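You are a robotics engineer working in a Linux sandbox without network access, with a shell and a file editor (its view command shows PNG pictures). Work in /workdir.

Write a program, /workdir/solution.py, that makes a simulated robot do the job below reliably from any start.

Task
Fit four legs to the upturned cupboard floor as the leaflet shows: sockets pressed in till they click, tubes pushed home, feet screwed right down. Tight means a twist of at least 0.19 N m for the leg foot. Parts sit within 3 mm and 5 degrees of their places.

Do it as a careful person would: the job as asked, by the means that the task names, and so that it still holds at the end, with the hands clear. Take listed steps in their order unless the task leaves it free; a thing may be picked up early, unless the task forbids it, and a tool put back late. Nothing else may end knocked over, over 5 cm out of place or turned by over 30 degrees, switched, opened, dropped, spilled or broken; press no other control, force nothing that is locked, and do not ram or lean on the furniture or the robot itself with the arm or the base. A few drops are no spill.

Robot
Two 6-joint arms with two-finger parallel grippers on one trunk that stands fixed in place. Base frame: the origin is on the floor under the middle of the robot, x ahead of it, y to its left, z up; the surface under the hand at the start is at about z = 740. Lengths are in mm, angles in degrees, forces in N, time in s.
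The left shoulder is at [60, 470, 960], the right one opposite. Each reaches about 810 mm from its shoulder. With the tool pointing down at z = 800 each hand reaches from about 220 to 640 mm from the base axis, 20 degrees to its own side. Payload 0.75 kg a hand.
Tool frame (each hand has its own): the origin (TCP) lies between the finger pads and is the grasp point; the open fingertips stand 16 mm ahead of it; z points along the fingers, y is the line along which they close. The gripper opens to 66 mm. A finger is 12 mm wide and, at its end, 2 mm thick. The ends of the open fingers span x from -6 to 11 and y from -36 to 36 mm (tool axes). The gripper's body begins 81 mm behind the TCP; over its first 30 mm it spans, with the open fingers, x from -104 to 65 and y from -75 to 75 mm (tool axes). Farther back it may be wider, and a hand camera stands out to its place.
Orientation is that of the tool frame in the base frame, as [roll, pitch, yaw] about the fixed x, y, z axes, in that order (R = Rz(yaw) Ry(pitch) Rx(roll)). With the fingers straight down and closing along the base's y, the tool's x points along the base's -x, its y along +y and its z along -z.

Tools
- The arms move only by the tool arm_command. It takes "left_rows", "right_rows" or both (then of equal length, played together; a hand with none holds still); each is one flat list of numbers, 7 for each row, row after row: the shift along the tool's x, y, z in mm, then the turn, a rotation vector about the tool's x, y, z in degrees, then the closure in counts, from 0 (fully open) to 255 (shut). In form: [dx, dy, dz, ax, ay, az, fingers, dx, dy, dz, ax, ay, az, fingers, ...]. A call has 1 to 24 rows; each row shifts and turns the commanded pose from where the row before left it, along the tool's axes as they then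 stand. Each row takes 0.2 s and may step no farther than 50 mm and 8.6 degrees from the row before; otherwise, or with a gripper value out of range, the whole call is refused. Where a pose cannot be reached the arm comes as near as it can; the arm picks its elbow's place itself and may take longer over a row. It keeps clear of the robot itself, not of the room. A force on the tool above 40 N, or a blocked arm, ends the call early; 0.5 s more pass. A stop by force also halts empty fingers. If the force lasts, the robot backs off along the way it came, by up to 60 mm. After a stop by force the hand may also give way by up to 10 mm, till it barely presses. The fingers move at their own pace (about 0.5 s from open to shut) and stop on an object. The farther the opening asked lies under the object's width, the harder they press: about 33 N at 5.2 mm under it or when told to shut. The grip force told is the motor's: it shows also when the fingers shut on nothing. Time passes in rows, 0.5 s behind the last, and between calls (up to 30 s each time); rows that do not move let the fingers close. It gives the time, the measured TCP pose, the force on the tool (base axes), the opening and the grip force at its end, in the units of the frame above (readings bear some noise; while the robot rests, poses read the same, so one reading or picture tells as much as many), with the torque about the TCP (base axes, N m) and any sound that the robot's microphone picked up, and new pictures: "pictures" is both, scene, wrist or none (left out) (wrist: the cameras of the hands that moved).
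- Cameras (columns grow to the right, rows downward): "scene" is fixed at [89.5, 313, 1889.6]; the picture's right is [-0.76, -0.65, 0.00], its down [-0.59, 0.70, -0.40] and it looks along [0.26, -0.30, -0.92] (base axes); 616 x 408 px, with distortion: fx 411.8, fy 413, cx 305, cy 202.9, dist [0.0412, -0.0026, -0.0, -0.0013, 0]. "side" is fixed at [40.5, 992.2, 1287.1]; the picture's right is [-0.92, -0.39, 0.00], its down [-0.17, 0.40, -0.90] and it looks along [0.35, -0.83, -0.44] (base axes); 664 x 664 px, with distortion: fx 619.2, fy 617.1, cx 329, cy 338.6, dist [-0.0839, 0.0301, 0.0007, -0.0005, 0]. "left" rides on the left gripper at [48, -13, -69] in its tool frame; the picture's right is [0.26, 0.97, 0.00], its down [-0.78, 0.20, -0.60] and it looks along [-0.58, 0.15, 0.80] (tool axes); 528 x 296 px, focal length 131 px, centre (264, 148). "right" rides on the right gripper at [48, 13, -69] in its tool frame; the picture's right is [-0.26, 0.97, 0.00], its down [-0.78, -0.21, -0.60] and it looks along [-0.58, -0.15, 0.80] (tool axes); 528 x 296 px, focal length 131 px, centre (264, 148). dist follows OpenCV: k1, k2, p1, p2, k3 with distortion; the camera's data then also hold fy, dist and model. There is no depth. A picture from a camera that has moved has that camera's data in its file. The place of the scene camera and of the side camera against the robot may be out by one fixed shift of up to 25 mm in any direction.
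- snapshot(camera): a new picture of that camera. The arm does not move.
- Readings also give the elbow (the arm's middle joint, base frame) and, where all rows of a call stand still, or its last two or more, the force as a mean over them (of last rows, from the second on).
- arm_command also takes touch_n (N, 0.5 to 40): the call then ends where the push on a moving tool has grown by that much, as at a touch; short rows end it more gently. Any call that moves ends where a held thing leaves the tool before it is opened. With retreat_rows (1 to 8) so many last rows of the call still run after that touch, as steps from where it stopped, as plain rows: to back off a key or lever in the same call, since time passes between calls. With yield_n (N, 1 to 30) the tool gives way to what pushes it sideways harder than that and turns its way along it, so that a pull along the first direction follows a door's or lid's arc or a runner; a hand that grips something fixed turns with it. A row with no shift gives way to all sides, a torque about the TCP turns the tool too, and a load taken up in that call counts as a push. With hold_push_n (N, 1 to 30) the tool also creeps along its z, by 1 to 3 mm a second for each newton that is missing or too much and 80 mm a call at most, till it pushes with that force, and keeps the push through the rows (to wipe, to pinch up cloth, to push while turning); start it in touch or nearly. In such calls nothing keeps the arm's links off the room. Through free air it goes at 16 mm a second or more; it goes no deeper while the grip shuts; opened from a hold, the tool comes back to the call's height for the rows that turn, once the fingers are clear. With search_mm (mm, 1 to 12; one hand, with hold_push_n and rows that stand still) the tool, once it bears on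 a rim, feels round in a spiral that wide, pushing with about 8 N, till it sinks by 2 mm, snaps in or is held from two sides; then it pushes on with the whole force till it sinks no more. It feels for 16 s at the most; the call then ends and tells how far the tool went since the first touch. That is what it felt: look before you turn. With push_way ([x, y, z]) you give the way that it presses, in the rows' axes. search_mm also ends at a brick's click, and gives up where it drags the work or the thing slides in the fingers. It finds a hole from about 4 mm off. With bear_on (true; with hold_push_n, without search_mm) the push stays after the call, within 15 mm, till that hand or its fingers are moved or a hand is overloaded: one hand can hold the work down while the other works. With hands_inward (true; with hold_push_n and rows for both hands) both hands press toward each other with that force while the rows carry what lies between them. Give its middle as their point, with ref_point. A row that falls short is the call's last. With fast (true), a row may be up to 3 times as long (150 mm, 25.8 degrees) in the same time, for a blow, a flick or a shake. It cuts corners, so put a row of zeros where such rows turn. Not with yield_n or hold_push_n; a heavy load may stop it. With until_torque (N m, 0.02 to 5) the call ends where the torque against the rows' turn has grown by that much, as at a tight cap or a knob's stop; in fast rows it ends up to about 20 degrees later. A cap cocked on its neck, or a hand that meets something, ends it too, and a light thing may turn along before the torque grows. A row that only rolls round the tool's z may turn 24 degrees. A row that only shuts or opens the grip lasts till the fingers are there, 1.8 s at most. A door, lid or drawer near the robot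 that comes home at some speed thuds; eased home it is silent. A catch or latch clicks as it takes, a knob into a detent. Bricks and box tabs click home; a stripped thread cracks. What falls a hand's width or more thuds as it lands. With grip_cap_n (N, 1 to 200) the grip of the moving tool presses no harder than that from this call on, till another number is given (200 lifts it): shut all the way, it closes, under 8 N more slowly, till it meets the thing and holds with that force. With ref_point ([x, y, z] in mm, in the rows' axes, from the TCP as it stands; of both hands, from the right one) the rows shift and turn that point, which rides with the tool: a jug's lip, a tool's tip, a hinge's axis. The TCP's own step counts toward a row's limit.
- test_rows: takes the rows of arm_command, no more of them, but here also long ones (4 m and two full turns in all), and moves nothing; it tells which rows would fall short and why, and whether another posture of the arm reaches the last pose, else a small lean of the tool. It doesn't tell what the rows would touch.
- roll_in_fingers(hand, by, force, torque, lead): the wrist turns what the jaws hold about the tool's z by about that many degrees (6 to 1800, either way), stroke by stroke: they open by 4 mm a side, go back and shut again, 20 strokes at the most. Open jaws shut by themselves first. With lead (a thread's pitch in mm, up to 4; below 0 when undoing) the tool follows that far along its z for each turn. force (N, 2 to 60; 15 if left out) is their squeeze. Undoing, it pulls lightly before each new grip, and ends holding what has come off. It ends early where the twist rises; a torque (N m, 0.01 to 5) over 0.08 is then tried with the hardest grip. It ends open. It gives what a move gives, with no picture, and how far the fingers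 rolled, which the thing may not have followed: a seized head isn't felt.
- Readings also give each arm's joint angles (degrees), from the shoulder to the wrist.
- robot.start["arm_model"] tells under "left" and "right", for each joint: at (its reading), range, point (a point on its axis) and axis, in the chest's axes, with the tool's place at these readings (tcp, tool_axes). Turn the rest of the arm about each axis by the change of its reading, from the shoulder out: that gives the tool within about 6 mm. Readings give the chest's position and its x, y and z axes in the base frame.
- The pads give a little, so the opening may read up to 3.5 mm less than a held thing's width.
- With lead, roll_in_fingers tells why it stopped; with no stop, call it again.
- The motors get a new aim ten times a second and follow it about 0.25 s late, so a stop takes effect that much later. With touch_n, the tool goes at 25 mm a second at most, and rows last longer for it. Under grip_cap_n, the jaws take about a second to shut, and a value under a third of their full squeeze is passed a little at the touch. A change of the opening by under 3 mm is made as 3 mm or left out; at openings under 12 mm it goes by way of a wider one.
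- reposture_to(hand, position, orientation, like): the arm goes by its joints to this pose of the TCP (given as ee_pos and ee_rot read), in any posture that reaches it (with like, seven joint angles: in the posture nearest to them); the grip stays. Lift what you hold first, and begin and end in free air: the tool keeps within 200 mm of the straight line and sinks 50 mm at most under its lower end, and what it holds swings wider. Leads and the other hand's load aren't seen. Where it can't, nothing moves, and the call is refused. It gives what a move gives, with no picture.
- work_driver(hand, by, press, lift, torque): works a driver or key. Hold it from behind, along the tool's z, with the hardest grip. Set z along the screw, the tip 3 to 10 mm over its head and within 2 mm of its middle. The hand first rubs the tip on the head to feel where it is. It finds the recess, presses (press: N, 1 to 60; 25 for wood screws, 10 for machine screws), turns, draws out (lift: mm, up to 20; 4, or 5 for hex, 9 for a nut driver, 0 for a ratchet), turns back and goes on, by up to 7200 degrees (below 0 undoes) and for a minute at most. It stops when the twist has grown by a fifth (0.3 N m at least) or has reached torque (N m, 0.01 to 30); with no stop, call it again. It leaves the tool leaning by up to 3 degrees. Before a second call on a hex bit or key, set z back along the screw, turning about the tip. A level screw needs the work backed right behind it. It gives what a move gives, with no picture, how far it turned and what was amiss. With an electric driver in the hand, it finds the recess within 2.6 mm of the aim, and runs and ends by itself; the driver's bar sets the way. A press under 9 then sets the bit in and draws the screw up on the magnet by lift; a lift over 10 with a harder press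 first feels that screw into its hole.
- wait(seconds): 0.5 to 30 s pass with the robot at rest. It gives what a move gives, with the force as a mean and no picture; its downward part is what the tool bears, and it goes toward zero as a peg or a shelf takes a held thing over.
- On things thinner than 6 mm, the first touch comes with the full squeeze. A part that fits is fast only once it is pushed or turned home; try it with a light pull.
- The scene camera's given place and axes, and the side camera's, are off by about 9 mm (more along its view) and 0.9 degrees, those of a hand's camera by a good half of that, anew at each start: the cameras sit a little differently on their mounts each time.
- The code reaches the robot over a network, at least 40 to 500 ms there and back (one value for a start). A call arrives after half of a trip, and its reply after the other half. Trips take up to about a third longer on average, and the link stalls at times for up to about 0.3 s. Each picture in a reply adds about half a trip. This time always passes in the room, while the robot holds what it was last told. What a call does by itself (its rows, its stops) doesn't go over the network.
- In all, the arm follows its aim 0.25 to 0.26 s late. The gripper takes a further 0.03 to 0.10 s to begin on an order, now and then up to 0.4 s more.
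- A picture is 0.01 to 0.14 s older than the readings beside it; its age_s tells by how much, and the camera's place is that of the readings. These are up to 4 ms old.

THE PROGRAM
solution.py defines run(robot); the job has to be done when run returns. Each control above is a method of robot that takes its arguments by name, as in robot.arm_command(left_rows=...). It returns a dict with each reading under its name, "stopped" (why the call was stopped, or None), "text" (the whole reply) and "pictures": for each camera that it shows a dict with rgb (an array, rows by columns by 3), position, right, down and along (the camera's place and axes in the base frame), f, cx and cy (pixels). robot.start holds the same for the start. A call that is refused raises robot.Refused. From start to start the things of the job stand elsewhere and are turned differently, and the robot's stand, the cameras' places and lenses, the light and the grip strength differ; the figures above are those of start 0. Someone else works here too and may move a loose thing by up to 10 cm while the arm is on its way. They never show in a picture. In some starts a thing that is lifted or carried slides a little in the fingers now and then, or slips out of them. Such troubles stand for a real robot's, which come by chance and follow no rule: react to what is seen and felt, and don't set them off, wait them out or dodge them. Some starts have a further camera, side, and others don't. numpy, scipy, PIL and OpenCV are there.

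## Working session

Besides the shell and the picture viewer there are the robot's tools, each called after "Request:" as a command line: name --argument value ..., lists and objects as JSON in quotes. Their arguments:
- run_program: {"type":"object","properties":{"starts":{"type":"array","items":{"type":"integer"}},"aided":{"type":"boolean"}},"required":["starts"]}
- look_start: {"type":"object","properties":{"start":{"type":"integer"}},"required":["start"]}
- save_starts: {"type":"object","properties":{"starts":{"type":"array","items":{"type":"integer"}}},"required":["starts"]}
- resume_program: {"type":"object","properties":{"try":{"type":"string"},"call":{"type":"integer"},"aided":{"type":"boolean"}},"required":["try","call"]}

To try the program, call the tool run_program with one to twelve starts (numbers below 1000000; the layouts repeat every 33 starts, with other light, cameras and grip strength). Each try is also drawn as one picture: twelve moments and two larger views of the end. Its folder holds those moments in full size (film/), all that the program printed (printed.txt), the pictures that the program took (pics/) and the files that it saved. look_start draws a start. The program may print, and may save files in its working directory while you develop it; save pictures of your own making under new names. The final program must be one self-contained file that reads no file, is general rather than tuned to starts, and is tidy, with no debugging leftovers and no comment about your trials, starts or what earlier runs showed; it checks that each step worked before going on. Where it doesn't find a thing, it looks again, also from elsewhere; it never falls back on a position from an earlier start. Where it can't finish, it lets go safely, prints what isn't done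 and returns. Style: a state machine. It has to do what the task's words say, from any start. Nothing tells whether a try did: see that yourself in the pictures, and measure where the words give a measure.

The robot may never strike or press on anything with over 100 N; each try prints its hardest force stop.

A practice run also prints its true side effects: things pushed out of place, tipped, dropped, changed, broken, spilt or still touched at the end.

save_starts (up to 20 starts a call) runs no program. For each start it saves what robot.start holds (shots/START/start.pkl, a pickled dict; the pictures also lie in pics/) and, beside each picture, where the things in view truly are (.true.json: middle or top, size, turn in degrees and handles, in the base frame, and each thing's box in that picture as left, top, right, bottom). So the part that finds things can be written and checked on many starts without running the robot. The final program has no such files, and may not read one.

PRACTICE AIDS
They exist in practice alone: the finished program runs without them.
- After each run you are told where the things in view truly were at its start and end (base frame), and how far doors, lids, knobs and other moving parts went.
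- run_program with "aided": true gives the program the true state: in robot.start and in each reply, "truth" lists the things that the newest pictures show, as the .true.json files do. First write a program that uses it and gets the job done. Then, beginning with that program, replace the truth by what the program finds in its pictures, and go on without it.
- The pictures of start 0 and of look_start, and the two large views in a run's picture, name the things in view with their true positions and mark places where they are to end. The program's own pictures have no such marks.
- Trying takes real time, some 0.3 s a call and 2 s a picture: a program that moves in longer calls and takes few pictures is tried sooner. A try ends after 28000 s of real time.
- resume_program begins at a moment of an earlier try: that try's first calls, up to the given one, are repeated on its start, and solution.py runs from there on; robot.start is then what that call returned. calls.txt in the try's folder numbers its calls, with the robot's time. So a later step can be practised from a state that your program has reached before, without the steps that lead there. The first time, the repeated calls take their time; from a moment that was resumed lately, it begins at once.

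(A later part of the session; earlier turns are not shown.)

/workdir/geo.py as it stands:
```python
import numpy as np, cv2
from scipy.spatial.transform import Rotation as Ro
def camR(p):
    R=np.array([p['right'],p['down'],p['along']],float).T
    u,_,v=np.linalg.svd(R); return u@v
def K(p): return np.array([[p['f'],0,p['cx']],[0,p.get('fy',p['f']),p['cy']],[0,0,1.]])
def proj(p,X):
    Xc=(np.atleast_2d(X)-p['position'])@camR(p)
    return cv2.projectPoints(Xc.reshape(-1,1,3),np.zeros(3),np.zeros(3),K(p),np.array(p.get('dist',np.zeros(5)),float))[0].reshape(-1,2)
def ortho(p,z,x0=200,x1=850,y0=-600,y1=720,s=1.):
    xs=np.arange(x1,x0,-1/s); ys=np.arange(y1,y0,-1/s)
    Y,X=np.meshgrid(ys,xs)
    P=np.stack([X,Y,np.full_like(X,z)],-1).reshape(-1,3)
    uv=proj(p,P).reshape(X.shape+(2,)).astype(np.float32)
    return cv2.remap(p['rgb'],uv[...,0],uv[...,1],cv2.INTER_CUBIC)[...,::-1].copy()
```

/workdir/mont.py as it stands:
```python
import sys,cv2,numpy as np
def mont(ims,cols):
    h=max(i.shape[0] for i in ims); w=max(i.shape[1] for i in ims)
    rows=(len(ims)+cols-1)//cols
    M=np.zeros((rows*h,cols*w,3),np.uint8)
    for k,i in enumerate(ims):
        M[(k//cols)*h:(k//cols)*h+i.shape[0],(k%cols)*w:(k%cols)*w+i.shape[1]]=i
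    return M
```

Request:
run_program --starts '[0]' --aided true

```text
start 0: the program ran to its end; ended at 133 s after 76 calls; force stops 0; side effects: none; picture: runs/003_start0/film.png
truly, at the start (base frame, mm): leg tube middle [370.0, -288.0, 800.0], turned -32.0 degrees; leg tube middle [438.0, -185.0, 800.0], turned 93.0 degrees; leg tube middle [513.0, -230.0, 800.0], turned -90.0 degrees; leg tube middle [687.0, -216.0, 800.0], turned 116.0 degrees; leg socket middle [337.0, 345.0, 763.0], turned -90.0 degrees; leg foot middle [551.0, 469.0, 760.0], turned -7.0 degrees; leg socket middle [425.0, 345.0, 763.0], turned -90.0 degrees; leg foot middle [520.0, 565.0, 760.0], turned -49.0 degrees; leg socket middle [513.0, 345.0, 763.0], turned -90.0 degrees; leg foot middle [315.0, -378.0, 760.0], turned 99.0 degrees; leg socket middle [758.0, 349.0, 760.0], turned 98.0 degrees; leg foot middle [531.0, -339.0, 760.0], turned -80.0 degrees; cupboard floor panel middle [460.0, 59.0, 758.0], turned -90.0 degrees
truly, at the end (base frame, mm): leg tube middle [370.0, -288.0, 800.0], turned -32.0 degrees; leg tube middle [438.0, -185.0, 800.0], turned 93.0 degrees; leg tube middle [513.0, -230.0, 800.0], turned -90.0 degrees; leg tube middle [687.0, -216.0, 800.0], turned 116.0 degrees; leg socket middle [337.0, 345.0, 763.0], turned -90.0 degrees; leg foot middle [551.0, 469.0, 760.0], turned -7.0 degrees; leg socket middle [425.0, 345.0, 763.0], turned -90.0 degrees; leg foot middle [520.0, 565.0, 760.0], turned -49.0 degrees; leg socket middle [513.0, 345.0, 763.0], turned -90.0 degrees; leg foot middle [315.0, -378.0, 760.0], turned 99.0 degrees; leg socket middle [758.0, 349.0, 760.0], turned 98.0 degrees; leg foot middle [531.0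, -339.0, 760.0], turned -80.0 degrees
.2] F [-7.0, -8.7, -1.5] [0.03, -0.08, -0.06] None 1.5s
right cal t 92.4 cmd [380. -80. 930.] err [1.3 0.6 0.4] [-0.  -0.3 -0.4] F [2.1, 2.1, 1.4] [-0.05, -0.02, -0.09] None 1.7s
right cal t 94.6 cmd [380. -80. 930.] err [1.3 0.4 0.3] [-0.1 -0.2 -0.3] F [3.2, 2.1, 1.5] [-0.04, 0.01, -0.07] None 1.6s
right cal t 100.2 cmd [380. -80. 930.] err [ 1.1 -0.6  0.2] [-0.4 -0.2  0.1] F [-2.8, -4.6, -0.1] [-0.03, 0.1, 0.11] None 3.7s
right cal t 103.6 cmd [470. -80. 930.] err [-2.   0.5  0. ] [-0.3  0.  -0.2] F [-13.6, -11.6, -4.1] [0.07, -0.05, -0.1] None 2.4s
right cal t 104.9 cmd [470. -80. 930.] err [  0.    1.8 -10.2] [-0.8  0.6 -0.3] F [11.1, 10.2, 0.4] [-0.04, 0.06, -0.06] None 1.2s
right cal t 106.3 cmd [470. -80. 930.] err [-0.6  1.7 -9.3] [-0.9  0.9 -0.1] F [9.5, 8.4, -1.2] [-0.05, 0.12, -0.05] None 1.2s
right cal t 108.5 cmd [380.  20. 860.] err [-1.  -2.1  0.8] [-0.8 -0.1  0. ] F [-4.9, -7.6, 1.0] [-0.08, 0.08, 0.0] None 1.8s
right cal t 110.1 cmd [380.  20. 860.] err [-1.  -0.9 -0.4] [-0.3 -0.2 -0.3] F [-8.3, -11.9, 0.3] [0.02, -0.1, -0.08] None 1.2s
right cal t 112.0 cmd [ 380.   20. 1000.] err [-0.5 -0.1 -0.5] [-0.4 -0.2 -0.5] F [-9.4, -13.9, -4.9] [0.06, -0.04, -0.08] None 1.6s
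right cal t 114.0 cmd [ 280.  -80. 1050.] err [ 3.7  1.5 -4.2] [-0.8 -0.2 -0.2] F [6.7, 10.3, 3.6] [-0.02, -0.04, 0.06] None 1.6s
right cal t 115.6 cmd [ 280.  -80. 1050.] err [-0.9  1.4  1.1] [-0.3 -0.3  0.4] F [-7.6, -13.9, -5.6] [0.07, -0.08, 0.1] None 1.3s
right cal t 117.8 cmd [380. -80. 930.] err [ 1.5  1.7 -4.7] [-0.7  0.3 -0.2] F [7.6, 8.7, -0.1] [-0.01, 0.09, -0.1] None 1.5s
right tube t 120.2 cmd [ 370. -288.  950.] err [ 1.8  1.3 -2.7] [-0.2  0.3  0.5] F [8.2, 3.9, 0.7] [-0.05, 0.02, 0.11] None 1.6s
right tube t 121.5 cmd [ 370. -288.  890.] err [2.  1.5 4.4] [ 0.4 -0.6  0.4] F [1.0, 1.0, 2.5] [-0.08, 0.03, 0.07] None 1.2s
right tube t 122.9 cmd [ 370. -288.  950.] err [-3.1 -1.2 -8. ] [-0.5  1.   0.3] F [0.0, -0.1, -4.4] [0.01, -0.06, 0.09] None 0.9s
right tube t 125.8 cmd [ 640. -230.  950.] err [-4.2 -0.2 -2.3] [ 0.   0.8 -0.3] F [-9.8, -4.2, 0.3] [-0.05, 0.09, -0.05] None 1.7s
right tube t 127.3 cmd [ 660. -225.  890.] err [-5.2  1.9 -1.6] [-0.1  0.8  0.1] F [-9.4, -4.2, 1.7] [-0.06, 0.14, 0.01] None 1.2s
right tube t 129.1 cmd [ 640. -230.  980.] err [ -0.8  -1.  -16.9] [-0.4  1.9 -0.5] F [-0.6, 0.2, -5.0] [0.03, -0.12, -0.05] None 1.2s
right park t 132.6 cmd [ 330. -450. 1050.] err [0.8 0.1 0.7] [ 0.9 -0.1 -0.3] F [5.9, 1.7, 2.0] [0.02, -0.1, -0.06] None 2.8s
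```

```bash
cd /workdir; ls runs runs/003_start0 runs/003_start0/pics | head -40; head -75 runs/003_start0/printed.txt | cut -c1-190; head -5 runs/003_start0/calls.txt | cut -c1-300
```

```text
runs:
003_start0

runs/003_start0:
calls.txt
film
film.png
log.pkl
pics
printed.txt
solution.py

runs/003_start0/pics:
000_left.json
000_left.png
000_right.json
000_right.png
000_scene.json
000_scene.png
000_side.json
000_side.png
006_left.json
006_left.png
006_scene.json
006_scene.png
038_left.json
038_left.png
039_left.json
039_left.png
040_left.json
040_left.png
042_left.json
042_left.png
043_left.json
043_left.png
045_left.json
045_left.png
046_left.json
046_left.png
047_left.json
/workdir/runs/003_start0 ['.link', 'solution.py', 'printed.txt', 'pics'] ['Refused', 'start']
left zero t 1.1 cmd [ 284.3   51.7 1063.8] err [ 0.2 -1.   0. ] [-0.2  0.   0. ] F [1.0, -3.9, 2.5] [0.12, 0.0, 0.05] None 0.6s
left zero t 2.1 cmd [ 284.3   51.7 1063.8] err [ 0.2 -0.9 -0.1] [-0.2  0.   0. ] F [2.3, -4.1, 3.4] [0.09, 0.01, 0.05] None 0.6s
left zero t 3.2 cmd [ 284.3   51.7 1063.8] err [ 0.2 -0.9 -0.1] [-0.2  0.   0. ] F [1.2, -3.6, 3.3] [0.09, -0.02, 0.03] None 0.6s
time: 3.2
left_ee_pos: [284.5, 50.8, 1063.7]
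left_ee_rot: [179.1, -0.7, 179.7]
left_wrist_force: [1.2, -3.6, 3.3]
left_mean force: [1.96, -4.15, 2.3]
left_moment: [0.09, -0.02, 0.03]
left_finger_gap: 66.0
left_gripper_force: 0.0
left_joint angles: [61.8, 26.1, 0.0, 52.3, 0.2, 102.7, 61.4]
left_elbow: [148.1, 307.0, 1203.0]
right_ee_pos: [359.7, -211.1, 994.8]
right_ee_rot: [-179.2, -0.9, -179.7]
right_wrist_force: [-0.5, 0.3, 0.0]
right_mean force: [-0.63, -0.27, -0.18]
right_moment: [-0.05, 0.07, -0.01]
right_finger_gap: 66.0
right_gripper_force: 0.1
right_joint angles: [40.8, 8.9, 0.0, 91.3, 0.0, 81.1, 40.5]
right_elbow: [140.1, -401.0, 1247.2]
left joints allow a turn about the tool's z of: [230.0, -110.0]
chest position: [-0.1, -0.1, 960.0]
chest axes: [[1.0, 0.0, 0.0], [0.0, 1.0, 0.0], [0.0, 0.0, 1.0]]
right  t 5.1 cmd [ 330. -330. 1050.] err [ 0.   1.8 -1.4] [ 0.3 -0.2 -0.2] F [5.6, 3.9, 2.5] [0.01, -0.13, -0.09] None 1.1s
left  t 7.6 cmd [380. 200. 950.] err [ 0.2 -1.  -3.9] [-0.   0.5  0. ] F [6.5, -6.6, -0.4] [0.09, 0.04, 0.08] None 2.1s
left zero t 8.9 cmd [380. 200. 950.] err [ 0.1 -0.9 -4. ] [-0.   0.5  0. ] F [6.7, -7.2, 0.2] [0.09, 0.05, 0.09] None 0.7s
left zero t 9.9 cmd [380. 200. 950.] err [ 0.1 -0.8 -4. ] [-0.   0.5  0. ] F [6.4, -7.0, 0.1] [0.06, 0.08, 0.1] None 0.6s
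left step t 11.0 cmd [382. 200. 950.] err [-1.4 -0.1 -3.8] [-0.   0.5  0. ] F [0.6, -2.0, -2.1] [-0.03, -0.1, 0.11] None 0.6s
left step t 12.1 cmd [384. 200. 950.] err [-3.3  1.  -3.7] [-0.   0.6  0. ] F [-1.4, 0.4, -3.1] [-0.05, -0.1, 0.08] None 0.6s
left step t 13.2 cmd [386. 200. 950.] err [-3.6  1.  -1.7] [-0.1  0.5  0. ] F [-4.2, 2.7, -2.9] [-0.03, -0.12, 0.05] None 0.6s
left step t 14.3 cmd [388. 200. 950.] err [-3.8 -0.1  0.5] [-0.3  0.1 -0.1] F [-7.1, 4.5, -1.4] [-0.02, -0.09, 0.05] None 0.8s
left step t 15.3 cmd [386. 200. 950.] err [-1.7  0.   0.6] [-0.4  0.1  0. ] F [0.4, 0.4, 0.8] [0.08, 0.04, 0.04] None 0.6s
left step t 16.4 cmd [384. 200. 950.] err [ 0.5 -0.2  0.6] [-0.4  0.1  0. ] F [4.1, -3.1, 1.0] [0.06, 0.04, -0.06] None 0.6s
left step t 17.5 cmd [382. 200. 950.] err [ 2.   0.  -0.4] [-0.4  0.1  0. ] F [5.3, -3.5, 1.6] [0.08, 0.04, -0.07] None 0.6s
left step t 18.6 cmd [380. 200. 950.] err [ 1.9  0.9 -2.9] [-0.1  0.4 -0.1] F [8.3, -5.6, 0.1] [0.06, 0.04, -0.11] None 0.6s
left step t 19.7 cmd [380. 202. 950.] err [ 1.  -0.4 -4.2] [ 0.   0.5 -0.1] F [7.9, -6.5, -0.2] [0.04, 0.05, -0.05] None 0.8s
left step t 20.8 cmd [380. 204. 950.] err [-0.2 -1.3 -4.5] [-0.1  0.5 -0.1] F [7.8, -6.2, -0.5] [0.09, 0.08, -0.07] None 0.6s
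left step t 21.8 cmd [380. 206. 950.] err [-0.9 -2.7 -4.9] [-0.1  0.5  0. ] F [7.6, -6.4, 0.3] [0.12, 0.07, 0.11] None 0.6s
left step t 22.9 cmd [380. 208. 950.] err [-0.6 -3.1 -3.9] [-0.2  0.4  0. ] F [7.7, -7.2, 0.5] [0.05, -0.02, 0.11] None 0.6s
left step t 24.0 cmd [380. 206. 950.] err [-0.8 -0.9 -3.8] [-0.1  0.4  0. ] F [0.3, -1.2, -1.8] [-0.04, -0.11, 0.02] None 0.6s
left step t 25.1 cmd [380. 204. 950.] err [-0.9  1.2 -3.7] [-0.1  0.5  0. ] F [-1.8, 0.8, -3.1] [-0.02, -0.06, -0.01] None 0.8s
left step t 26.2 cmd [380. 202. 950.] err [-1.3  2.8 -3.4] [-0.1  0.5 -0.1] F [-1.6, 2.6, -2.4] [-0.05, -0.09, -0.16] None 0.6s
left step t 27.2 cmd [380. 200. 950.] err [-0.9  3.3 -1.4] [-0.2  0.4 -0.1] F [-3.4, 4.4, -2.5] [-0.01, -0.06, -0.08] None 0.6s
left step t 28.3 cmd [380. 200. 952.] err [-1.2  2.5 -1.8] [-0.1  0.4 -0.1] F [-3.7, 3.9, -2.3] [-0.02, -0.07, -0.11] None 0.6s
left step t 29.4 cmd [380. 200. 954.] err [-0.9  2.1 -2.4] [-0.1  0.4 -0.1] F [-1.8, 3.2, -3.1] [-0.05, -0.11, -0.08] None 0.6s
left step t 30.5 cmd [380. 200. 956.] err [-1.2  2.6 -3.4] [ 0.   0.6 -0.1] F [-2.8, 3.7, -3.9] [-0.02, -0.06, -0.09] None 0.9s
left step t 31.6 cmd [380. 200. 958.] err [-1.2  2.5 -3.9] [ 0.1  0.7 -0.1] F [-2.2, 2.6, -3.0] [-0.06, -0.06, -0.11] None 0.6s
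left step t 32.7 cmd [380. 200. 956.] err [-0.4  1.7 -1.6] [-0.1  0.5 -0.1] F [0.9, 0.0, -0.8] [0.08, 0.06, -0.09] None 0.6s
left step t 33.8 cmd [380. 200. 954.] err [0.5 0.6 0.5] [-0.4  0.1 -0.1] F [2.7, -0.7, 0.4] [0.06, 0.07, -0.09] None 0.6s
left step t 34.8 cmd [380. 200. 952.] err [1.2 0.  2.5] [-0.6 -0.1 -0.1] F [2.4, -1.0, 1.8] [0.08, 0.06, -0.06] None 0.6s
left step t 35.9 cmd [380. 200. 950.] err [1.1 0.1 2.4] [-0.6 -0.2 -0.1] F [2.9, -1.7, 2.3] [0.06, 0.08, -0.07] None 0.9s
left cal t 37.0 cmd [380. 220. 930.] err [ 0.2 -1.7 -4.1] [-0.1  0.5  0.1] F [8.4, -6.7, -1.1] [0.08, 0.05, 0.12] None 0.9s
left cal t 39.2 cmd [380. 220. 930.] err [-0.8 -1.2 -3.6] [-0.1  0.7  0.2] F [6.0, -4.7, -0.5] [0.02, 0.06, 0.1] None 1.6s
left cal t 41.4 cmd [380. 220. 930.] err [-0.5 -1.2 -3.5] [-0.2  0.6 -0. ] F [2.9, -3.5, -0.8] [0.0, -0.07, 0.08] None 1.5s
left cal t 43.5 cmd [380. 220. 930.] err [-0.4 -0.6 -3.4] [-0.1  0.5  0.7] F [2.4, -1.8, -2.2] [-0.1, -0.05, 0.13] None 1.7s
left cal t 49.1 cmd [380. 220. 930.] err [-0.7 -0.7 -2.9] [-0.1  0.6 -0.4] F [0.0, 0.0, -3.2] [-0.07, -0.04, -0.1] None 3.5s
left cal t 52.5 cmd [470. 220. 930.] err [-3.7 -1.   1.1] [-0.6  0.1  0.1] F [-9.2, 5.0, -1.8] [-0.04, -0.08, 0.12] None 2.2s
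left cal t 53.9 cmd [470. 220. 930.] err [-1.5 -2.6 -5.5] [-0.3  1.2  0.2] F [9.6, -6.4, -1.0] [0.14, 0.11, 0.05] None 1.1s
left cal t 55.2 cmd [470. 220. 930.] err [-1.8 -3.8 -5. ] [-0.3  1.2 -0.2] F [9.5, -5.7, -1.1] [0.05, 0.13, 0.03] None 1.1s
left cal t 57.4 cmd [380. 120. 860.] err [ 1.6 -1.2  6.9] [-0.7 -0.4  0.1] F [1.7, 0.3, 2.9] [0.09, 0.09, -0.02] None 1.5s
left cal t 59.0 cmd [380. 120. 860.] err [-3.8 -0.3  2.6] [-0.3 -0.3 -0.1] F [-5.9, 6.4, -0.4] [-0.06, -0.07, -0.01] None 1.1s
left cal t 61.0 cmd [ 380.  120. 1000.] err [ -2.1   1.3 -10.2] [0.9 0.9 0. ] F [-0.3, -0.5, -3.9] [-0.08, -0.11, 0.11] None 1.3s
left cal t 62.9 cmd [ 280.  220. 1050.] err [ 4.2 -0.9 -1.1] [-0.3  0.1  0.1] F [6.3, -5.3, 2.3] [-0.01, -0.1, -0.03] None 1.3s
left cal t 64.5 cmd [ 280.  220. 1050.] err [-1.7  1.   0.8] [-0.3 -0.3 -0.1] F [-5.2, 6.2, -4.3] [-0.06, -0.09, 0.02] None 1.1s
left cal t 66.7 cmd [380. 220. 930.] err [ 1.8 -4.4  5.3] [-0.8 -0.4  0.4] F [-0.2, -1.1, 2.2] [0.09, 0.03, 0.09] None 1.4s
left above t 68.9 cmd [337. 345. 930.] err [-0.5 -3.4 -2.1] [-0.7  0.5 -0.6] F [6.2, -3.1, 0.3] [0.03, 0.1, -0.08] None 1.3s
left sock t 70.5 cmd [337. 345. 830.] err [ 3.5 -5.3  1.9] [-1.  -0.3 -0.3] F [0.5, -1.6, 3.3] [0.06, 0.1, -0.05] None 1.2s
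left above t 72.3 cmd [337. 345. 930.] err [-4.2 -2.1 -6.2] [-0.5  1.2 -0.3] F [0.2, 0.3, -5.1] [-0.1, -0.05, -0.01] None 1.1s
left sock t 75.6 cmd [690. 349. 880.] err [-5.1 -3.  -6. ] [-0.8  1.2  0.2] F [-10.1, 2.8, 1.4] [-0.03, 0.12, 0.06] None 2.5s
left sock t 77.2 cmd [720. 349. 820.] err [-6.5 -6.  -4.9] [-0.9  1.4  0.2] F [-11.9, 1.3, 3.2] [0.03, 0.15, 0.02] None 1.3s
left sock t 78.7 cmd [690. 349. 900.] err [ -0.9   0.  -15.1] [-0.7  1.6  0.2] F [12.0, -1.5, -3.0] [0.04, -0.09, -0.01] None 1.0s
left foot t 82.0 cmd [500. 565. 900.] err [ 0.1 -6.2 -8.9] [-1.2  1.1 -0.5] F [8.4, -0.1, -2.8] [0.01, -0.02, 0.09] None 2.1s
1 1.1 s arm_command
2 2.1 s arm_command
3 3.2 s arm_command
4 5.1 s arm_command
5 7.6 s arm_command
```

```bash
cd /workdir; python3 -c "
import pickle,cv2
from mont import *
s,L=pickle.load(open('runs/003_start0/log.pkl','rb'))
ims=[];ims2=[]
for i,(h,tag,p,R,r) in enumerate(L):
    if h in r.get('pictures',{}):
        im=r['pictures'][h]['rgb'][...,::-1].copy()
        if tag in('sock','foot','tube'):
            im=cv2.resize(im,None,fx=1.8,fy=1.8,interpolation=cv2.INTER_CUBIC); cv2.putText(im,str(i),(5,25),0,0.9,(0,255,0),2); ims.append(im)
        elif tag=='cal': cv2.putText(im,str(i),(5,25),0,0.9,(0,255,0),2); ims2.append(im)
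cv2.imwrite('v/a.png',mont(ims,2)); cv2.imwrite('v/b.png',mont(ims2[::2][:12],3))
"
```

```text
(no output)
```

View /workdir/v/a.png

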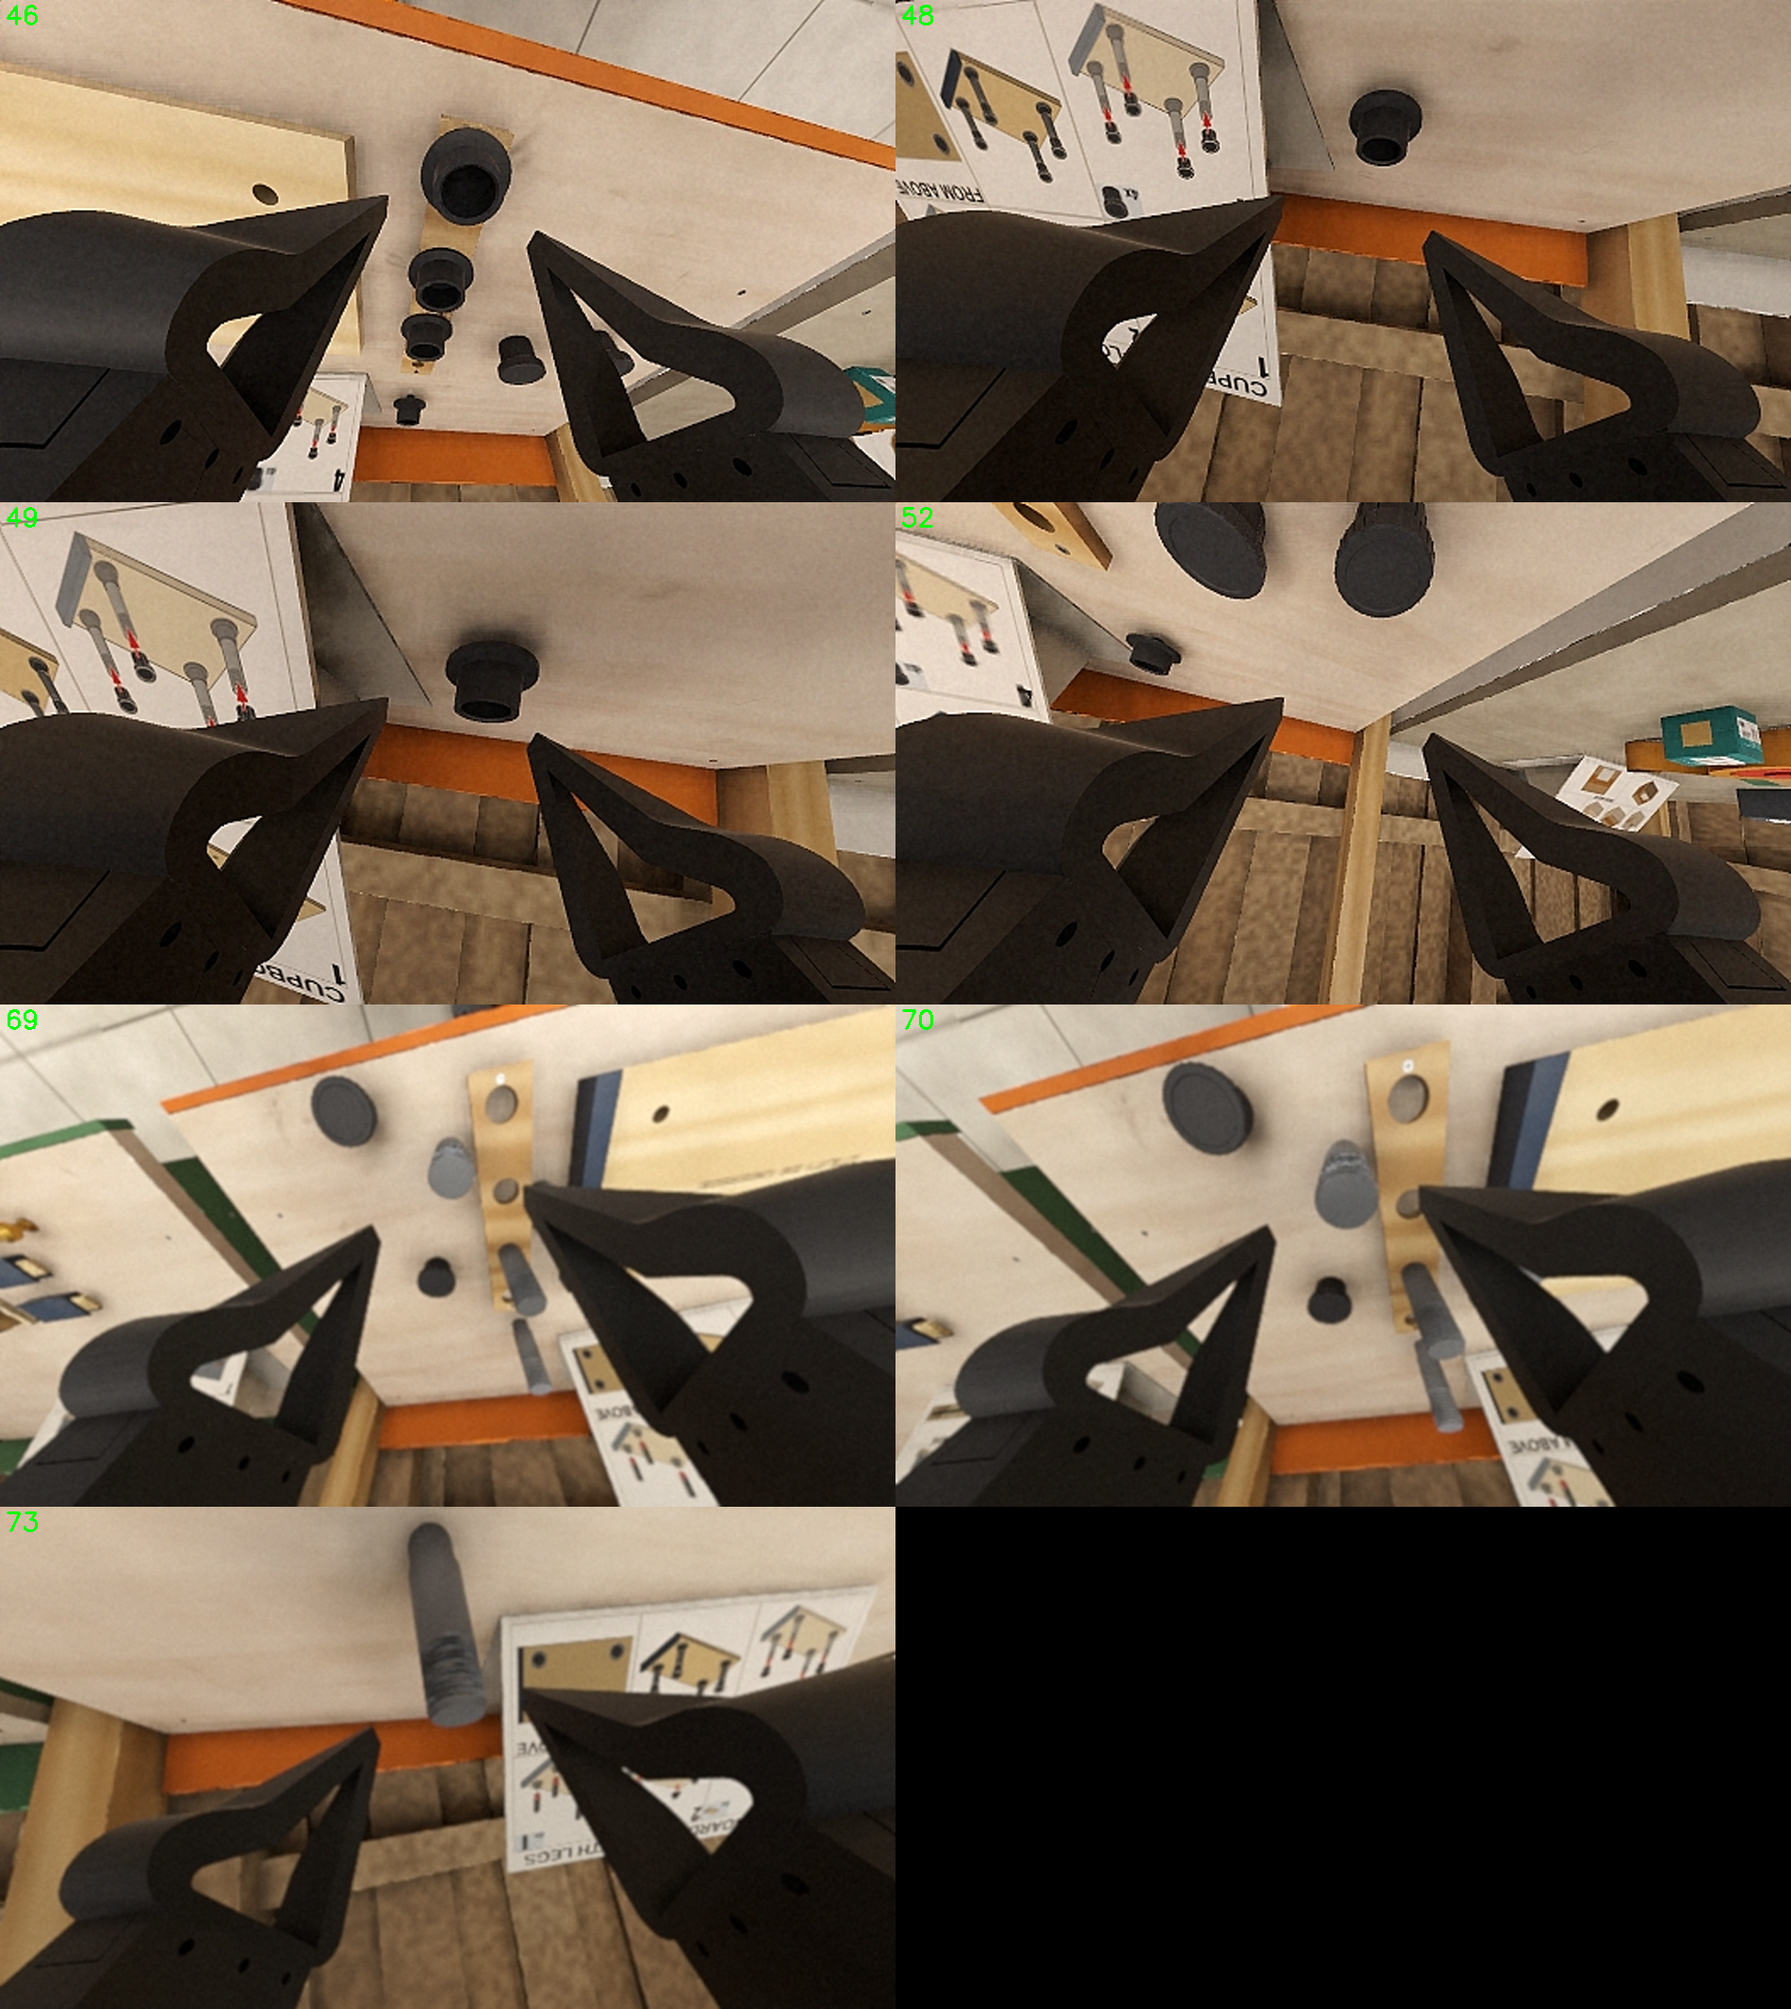

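View /workdir/v/b.png

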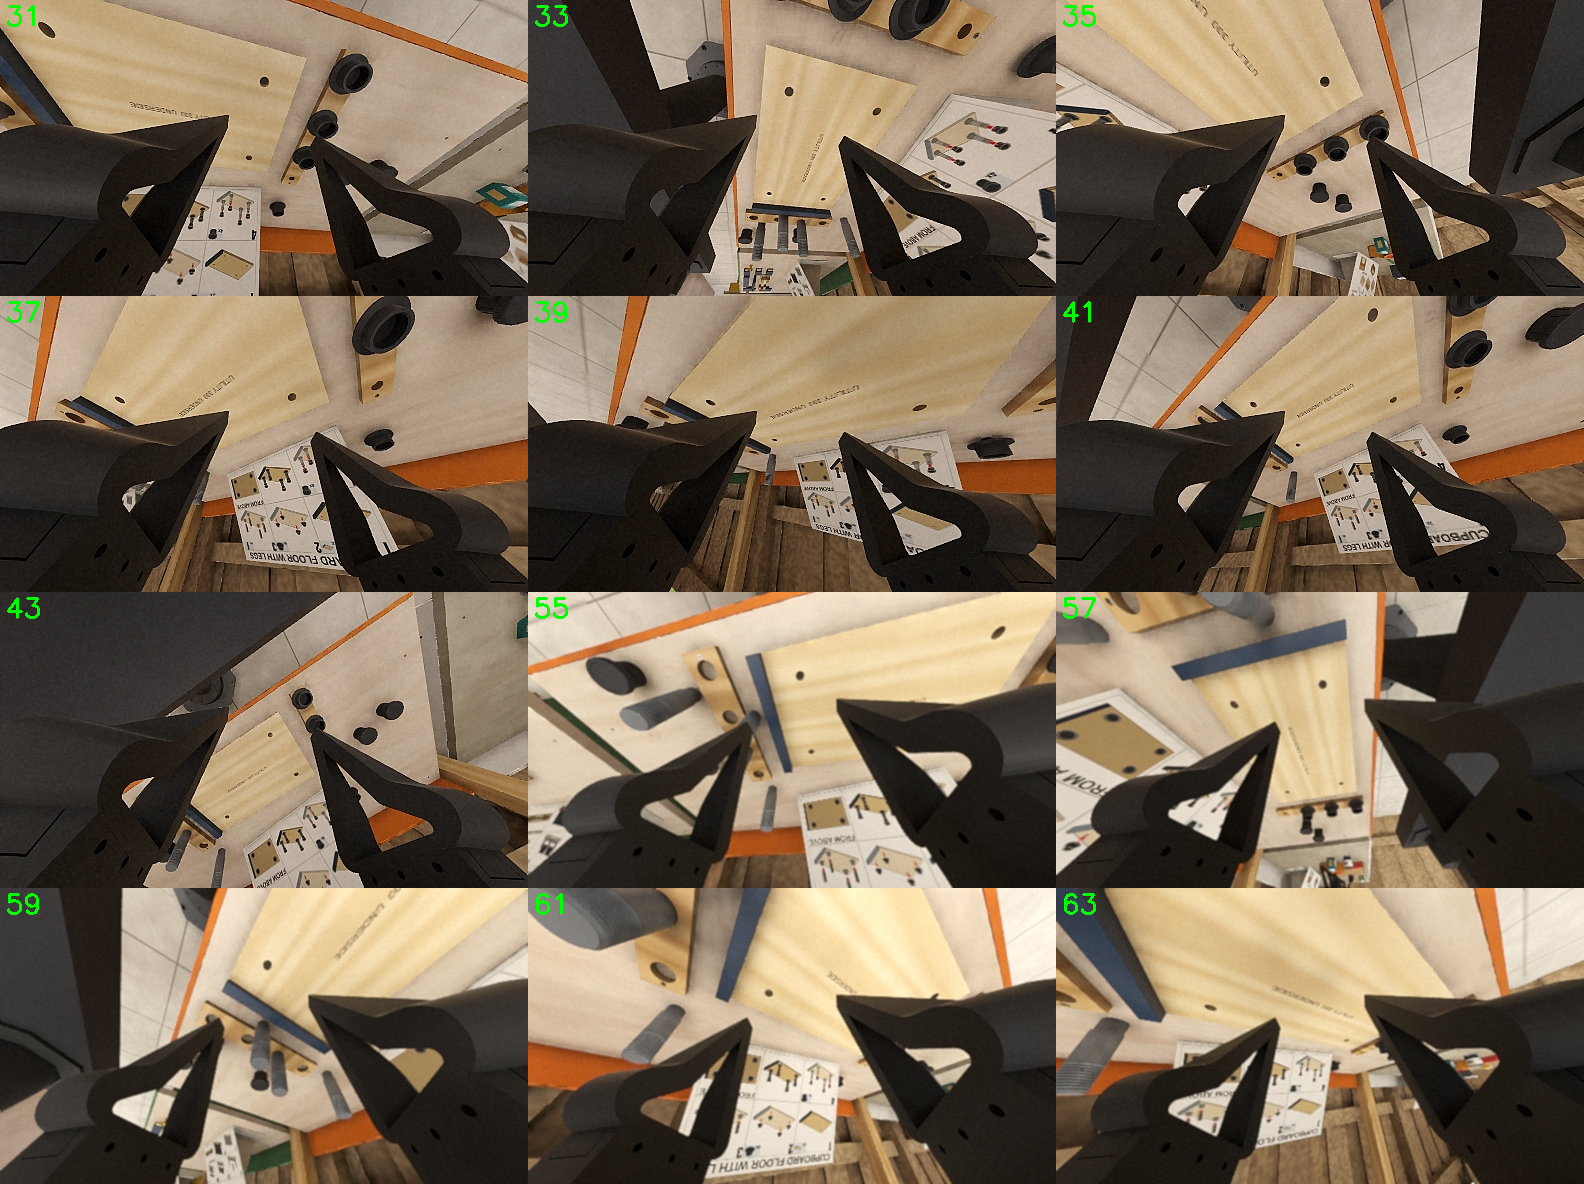

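```bash
cd /workdir; cat > an1.py <<'E'
import numpy as np, cv2, pickle
from scipy.spatial.transform import Rotation as Ro
from scipy.optimize import least_squares
from scipy.ndimage import map_coordinates
from geo import camR
np.set_printoptions(precision=2,suppress=True,linewidth=200)
def pr(R,t,f,X):
    c=(X-t)@R; z=np.maximum(c[...,2:],1.); return c[...,:2]/z*f+[263.5,147.5],c[...,2]
def panel_edges(c,cam):
    # returns points, tangents, inward, kind
    x0,x1,y0,y1=c[0]-130,c[0]+130,c[1]-189,c[1]+211; yl=y0-22
    E=[]
    def seg(a,b,inw,kind,n):
        a,b=np.array(a,float),np.array(b,float)
        for s in (np.arange(n)+.5)/n: E.append((a+(b-a)*s,(b-a)/np.linalg.norm(b-a),np.array(inw,float),kind))
    z=740 if cam[0]<x0 else 758; seg((x0,y0+10,z),(x0,y1-4,z),(1,0,0),0,50)
    z=740 if cam[0]>x1 else 758; seg((x1,y0+10,z),(x1,y1-4,z),(-1,0,0),0,50)
    z=740 if cam[1]>y1 else 758; seg((x0+4,y1,z),(x1-4,y1,z),(0,-1,0),0,36)
    z=758 if cam[1]>y0 else 776; seg((x0+10,y0,z),(x1-10,y0,z),(0,-1,0),1,36)
    z=740 if cam[1]<yl else 776; seg((x0+10,yl,z),(x1-10,yl,z),(0,1,0),1,36)
    for sx in(-1,1):
        for sy in(-1,1):
            for a in np.arange(16)*np.pi/8:
                u=np.array([np.cos(a),np.sin(a),0]); E.append((np.array([c[0]+85*sx,c[1]+11+145*sy,758])+7*u,np.array([-u[1],u[0],0]),-u,2))
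    return [np.array(v) for v in zip(*E)]
def chans(rgb):
    a=cv2.GaussianBlur(rgb.astype(np.float32),(0,0),0.7)
    lum=a.mean(2); ref=np.percentile(lum,85)
    return [(a[...,1]-a[...,2])/ref*4,-(a[...,0])/ref,-lum/ref],lum/ref,a
def fit(p,c,draw=None,R=None,t=None):
    f=p['f']; ch,lum,a=chans(p['rgb'])
    finger=((lum<0.42)&(a[...,2]<a[...,0]*1.25+4)).astype(np.uint8)
    finger=cv2.morphologyEx(finger,cv2.MORPH_OPEN,np.ones((3,3)))
    n,lab,stt,_=cv2.connectedComponentsWithStats(finger); big=stt[:,4]>400; big[0]=0
    bad=cv2.dilate(big[lab].astype(np.uint8),np.ones((7,7))).astype(np.float32)
    def geom(R,t):
        X,T,I,k=panel_edges(c,t); uv,z=pr(R,t,f,X); d=pr(R,t,f,X+T*.1)[0]-uv; n=np.c_[-d[:,1],d[:,0]]; n/=np.linalg.norm(n,axis=1)[:,None]+1e-9
        n*=np.sign(((pr(R,t,f,X+I*.1)[0]-uv)*n).sum(1))[:,None]; return X,uv,n,k,z
    def samp(im,uv): return map_coordinates(im,[uv[...,1],uv[...,0]],order=1,cval=np.nan)
    if R is None:
        R0=camR(p); t0=np.array(p['position']); best=(-1e9,)
        cb=[cv2.GaussianBlur(x,(0,0),1.5) for x in ch]
        X,T,I,k=panel_edges(c,t0)
        g=np.arange(-6,6.1,1.0); W=np.stack(np.meshgrid(g,g,g[::2]),-1).reshape(-1,3)
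        piv=t0+R0[:,2]*80
        for w in W:
            D=Ro.from_rotvec(w,degrees=True).as_matrix(); R=D@R0; t=piv+D@(t0-piv)
            uv,z=pr(R,t,f,X); d=pr(R,t,f,X+I*.1)[0]-uv; e=pr(R,t,f,X+T*.1)[0]-uv; n=np.c_[-e[:,1],e[:,0]]; n/=np.linalg.norm(n,axis=1)[:,None]+1e-9; n*=np.sign((d*n).sum(1))[:,None]
            s=0; ok=(samp(bad,uv)==0)&(z>10)
            for j in range(3):
                m=ok&(k==j); s+=np.nansum(np.clip(samp(cb[j],uv[m]+2*n[m])-samp(cb[j],uv[m]-2*n[m]),-.3,.3))
            if s>best[0]: best=(s,R,t)
        _,R,t=best
    for half in [8,6,4,3,2,2]:
        X,uv,n,k,z=geom(R,t); o=np.arange(-half-1,half+1.01,.25); P=uv[:,None]+n[:,None]*o[None,:,None]
        V=np.zeros(P.shape[:2])
        for j in range(3): V[k==j]=samp(ch[j],P[k==j])
        G=np.nan_to_num(V[:,8:]-V[:,:-8],nan=-1); oo=o[4:-4]; i=np.clip(G.argmax(1),1,len(oo)-2); r=np.arange(len(i))
        g0,g1,g2=G[r,i-1],G[r,i],G[r,i+1]; off=oo[i]+.25*np.clip(.5*(g0-g2)/(g0-2*g1+g2-1e-9),-1,1)
        q=uv+n*off[:,None]; ok=(g1>0.07)&(samp(bad,q)==0)&(z>10)&(np.abs(off)<half-.3)
        def res(x):
            return ((pr(Ro.from_rotvec(x[:3]/100).as_matrix()@R,t+x[3:],f,X[ok])[0]-q[ok])*n[ok]).sum(1)
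        s=least_squares(lambda x:np.r_[res(x),x*.03],np.zeros(6),loss='cauchy',f_scale=max(.4,half/6))
        R=Ro.from_rotvec(s.x[:3]/100).as_matrix()@R; t=t+s.x[3:]
    rr=s.fun[:-6]; C=np.linalg.inv(s.jac.T@s.jac)*.4**2
    if draw is not None:
        im=cv2.resize(p['rgb'][...,::-1],None,fx=2,fy=2,interpolation=cv2.INTER_CUBIC)
        for u,o_ in zip(geom(R,t)[1],ok):
            if abs(u).max()<1e4: cv2.circle(im,(int(u[0]*2+.5),int(u[1]*2+.5)),1,(0,255,0) if o_ else (0,0,255),-1)
        draw.append(im)
    return R,t,dict(n=int((abs(rr)<1).sum()),med=np.median(abs(rr)),sd=np.sqrt(np.diag(C)),X=X[ok],q=q[ok],nn=n[ok],k=k[ok],rr=rr)
def rot(rpy): return Ro.from_euler('xyz',rpy,degrees=True).as_matrix()
if __name__=='__main__':
    s,L=pickle.load(open('runs/003_start0/log.pkl','rb')); ims=[]; out=[]
    for i,(h,tag,pc,Rc,r) in enumerate(L):
        if tag!='cal': continue
        p=r['pictures'][h]; R,t,inf=fit(p,[460,59],ims)
        Rt=rot(r[h+'_ee_rot']); pt=np.array(r[h+'_ee_pos']); R0=camR(p); D=R@R0.T
        tcp=t+D@(pt-p['position']); w=Ro.from_matrix(D).as_rotvec(degrees=True)
        print(i,h[0],np.array(r[h+'_joint angles']).round(0),'rot',w,'tool',Rt.T@w,'dtcp',tcp-pt,inf['n'],'%.2f'%inf['med'],'%.2f'%inf['sd'][3:].max())
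    from mont import mont
    cv2.imwrite('v/a.png',cv2.resize(mont(ims[1::5],2),None,fx=.8,fy=.8,interpolation=cv2.INTER_AREA))
    print('cam in tool',Rt.T@(p['position']-pt),Rt.T@R0)
E
python3 an1.py
```

```text
31 l [38. 14.  0. 98.  0. 69. 38.] rot [ 1.81 -1.41 -2.49] tool [-1.83 -1.4   2.48] dtcp [ 0.03 -6.79 -1.04] 133 0.20 1.19
32 l [38. 14.  0. 98.  1. 69. -7.] rot [ 1.68 -1.72 -2.45] tool [-2.42 -0.02  2.43] dtcp [-4.38 -3.51 -1.27] 148 0.17 1.50
33 l [ 38.  14.   0.  98.   0.  69. -52.] rot [ 1.41 -1.97 -2.41] tool [-1.96  1.44  2.41] dtcp [-5.38  1.3  -0.78] 173 0.19 0.93
34 l [ 38.  14.   0.  98.   0.  69. -96.] rot [ 1.16 -1.73 -2.4 ] tool [-0.41  2.05  2.39] dtcp [-2.03  4.94 -0.03] 166 0.17 1.65
35 l [38. 14.  0. 98.  0. 69. 82.] rot [ 1.59 -1.44 -2.41] tool [-0.14 -2.15  2.39] dtcp [ 4.1  -5.37 -1.59] 84 0.13 1.78
36 l [ 32.  26.   0.  78.   1.  76. -14.] rot [ 2.03 -2.11 -2.26] tool [-2.91 -0.04  2.28] dtcp [-6.27 -4.45 -0.7 ] 138 0.17 2.11
37 l [ 30.  19.   0.  92.   6.  56. -18.] rot [ 2.12 -1.87 -2.24] tool [-2.18  0.2   2.87] dtcp [-5.59 -4.46 -0.82] 120 0.16 1.31
38 l [ 28.  12.   0. 106.  16.  35. -28.] rot [ 2.46 -1.97 -1.95] tool [-1.78  0.39  3.23] dtcp [-7.32 -5.37 -0.58] 103 0.15 1.08
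39 l [ 48.  17.   0. 113.  -4.  20.   7.] rot [ 1.6  -2.13 -2.79] tool [-0.83 -0.37  3.75] dtcp [-8.26 -4.76 -0.61] 137 0.22 0.76
40 l [48. 24.  0. 96. -1. 49.  3.] rot [ 1.45 -2.31 -2.76] tool [-2.11 -0.6   3.19] dtcp [-6.42 -3.3  -1.82] 139 0.17 0.55
41 l [48. 17.  0. 81. -0. 73.  3.] rot [ 1.65 -2.22 -2.  ] tool [-2.4  -0.4   2.39] dtcp [-4.98 -4.92 -1.4 ] 182 0.14 1.03
42 l [48. -4.  0. 97.  0. 87.  3.] rot [ 1.67 -1.39 -1.88] tool [-2.16  0.2   1.88] dtcp [-1.23 -5.62  2.22] 141 0.16 3.11
43 l [ 48.   8.   0.  84.   1. 108.   3.] rot [ 1.43 -1.23 -1.84] tool [-2.39  0.15  1.1 ] dtcp [-2.13 -6.46  1.84] 159 0.14 3.27
44 l [38. 13.  0. 97.  0. 69. -7.] rot [ 1.63 -1.62 -2.4 ] tool [-2.26  0.    2.43] dtcp [-3.94 -3.58 -0.86] 154 0.16 1.81
55 r [51. 32.  0. 68. -0. 80. 51.] rot [-0.08  2.93  3.49] tool [ 0.07  2.92 -3.5 ] dtcp [ 4.39 -7.16  3.53] 186 0.24 0.78
56 r [51. 32.  0. 68. -0. 80.  6.] rot [-0.41  3.14  3.51] tool [-1.9   2.51 -3.53] dtcp [ 4.95 -5.65  4.19] 153 0.20 1.45
57 r [ 51.  32.   0.  68.  -0.  80. -39.] rot [-0.91  2.66  3.46] tool [-2.65  0.91 -3.47] dtcp [ 2.7  -4.63  4.18] 229 0.17 0.79
58 r [ 51.  32.   0.  68.  -0.  80. -84.] rot [-0.83  2.57  3.52] tool [-2.4  -1.23 -3.53] dtcp [ 2.63 -5.2   4.37] 167 0.16 1.32
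59 r [51. 32.  0. 68. -0. 80. 96.] rot [-0.17  3.23  3.11] tool [ 2.38  2.16 -3.13] dtcp [ 5.41 -7.14  5.57] 69 0.11 1.81
60 r [44. 49.  0. 37. -0. 94. -1.] rot [-0.3   2.94  3.88] tool [-1.85  2.28 -3.89] dtcp [ 3.8  -5.24  3.48] 137 0.19 1.42
61 r [44. 36.  0. 65.  0. 66. -1.] rot [-1.14  1.99  3.44] tool [-1.41  2.2  -3.2 ] dtcp [ 2.72 -5.8   2.33] 124 0.17 2.55
62 r [44. 27.  0. 83.  1. 41. -2.] rot [-1.86  1.45  2.88] tool [-1.12  2.35 -2.67] dtcp [ 3.64 -7.3   1.41] 118 0.18 1.05
63 r [ 59.  35.   0.  82. -13.  35.  23.] rot [-2.57  1.04  2.3 ] tool [-0.21  2.52 -2.56] dtcp [ 6.39 -9.83  0.65] 131 0.20 0.76
64 r [58. 46.  0. 56. -3. 68. 14.] rot [-1.45  2.3   3.2 ] tool [-1.14  2.63 -3.06] dtcp [ 5.02 -7.09  2.86] 145 0.17 0.55
65 r [58. 48.  0. 27. -3. 96. 13.] rot [-1.47  2.5   4.05] tool [-1.39  2.79 -3.88] dtcp [ 6.21 -5.72  3.36] 159 0.16 1.56
66 r [60. 19.  0. 67. -0. 95. 16.] rot [-1.19  3.03  3.56] tool [-1.27  2.95 -3.6 ] dtcp [ 2.85 -3.79  5.87] 187 0.21 1.90
67 r [ 59.  36.   0.  41.   5. 123.  16.] rot [-0.08  3.66  3.77] tool [-1.09  2.6  -4.44] dtcp [ 4.2  -3.44  6.1 ] 210 0.19 1.61
68 r [51. 33.  0. 67. -0. 80.  6.] rot [-0.54  2.91  3.55] tool [-1.62  2.43 -3.58] dtcp [ 3.99 -5.35  3.62] 155 0.18 0.98
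cam in tool [ 47.07  12.98 -69.5 ] [[-0.26 -0.78 -0.58]
 [ 0.97 -0.2  -0.15]
 [ 0.   -0.6   0.8 ]]
```

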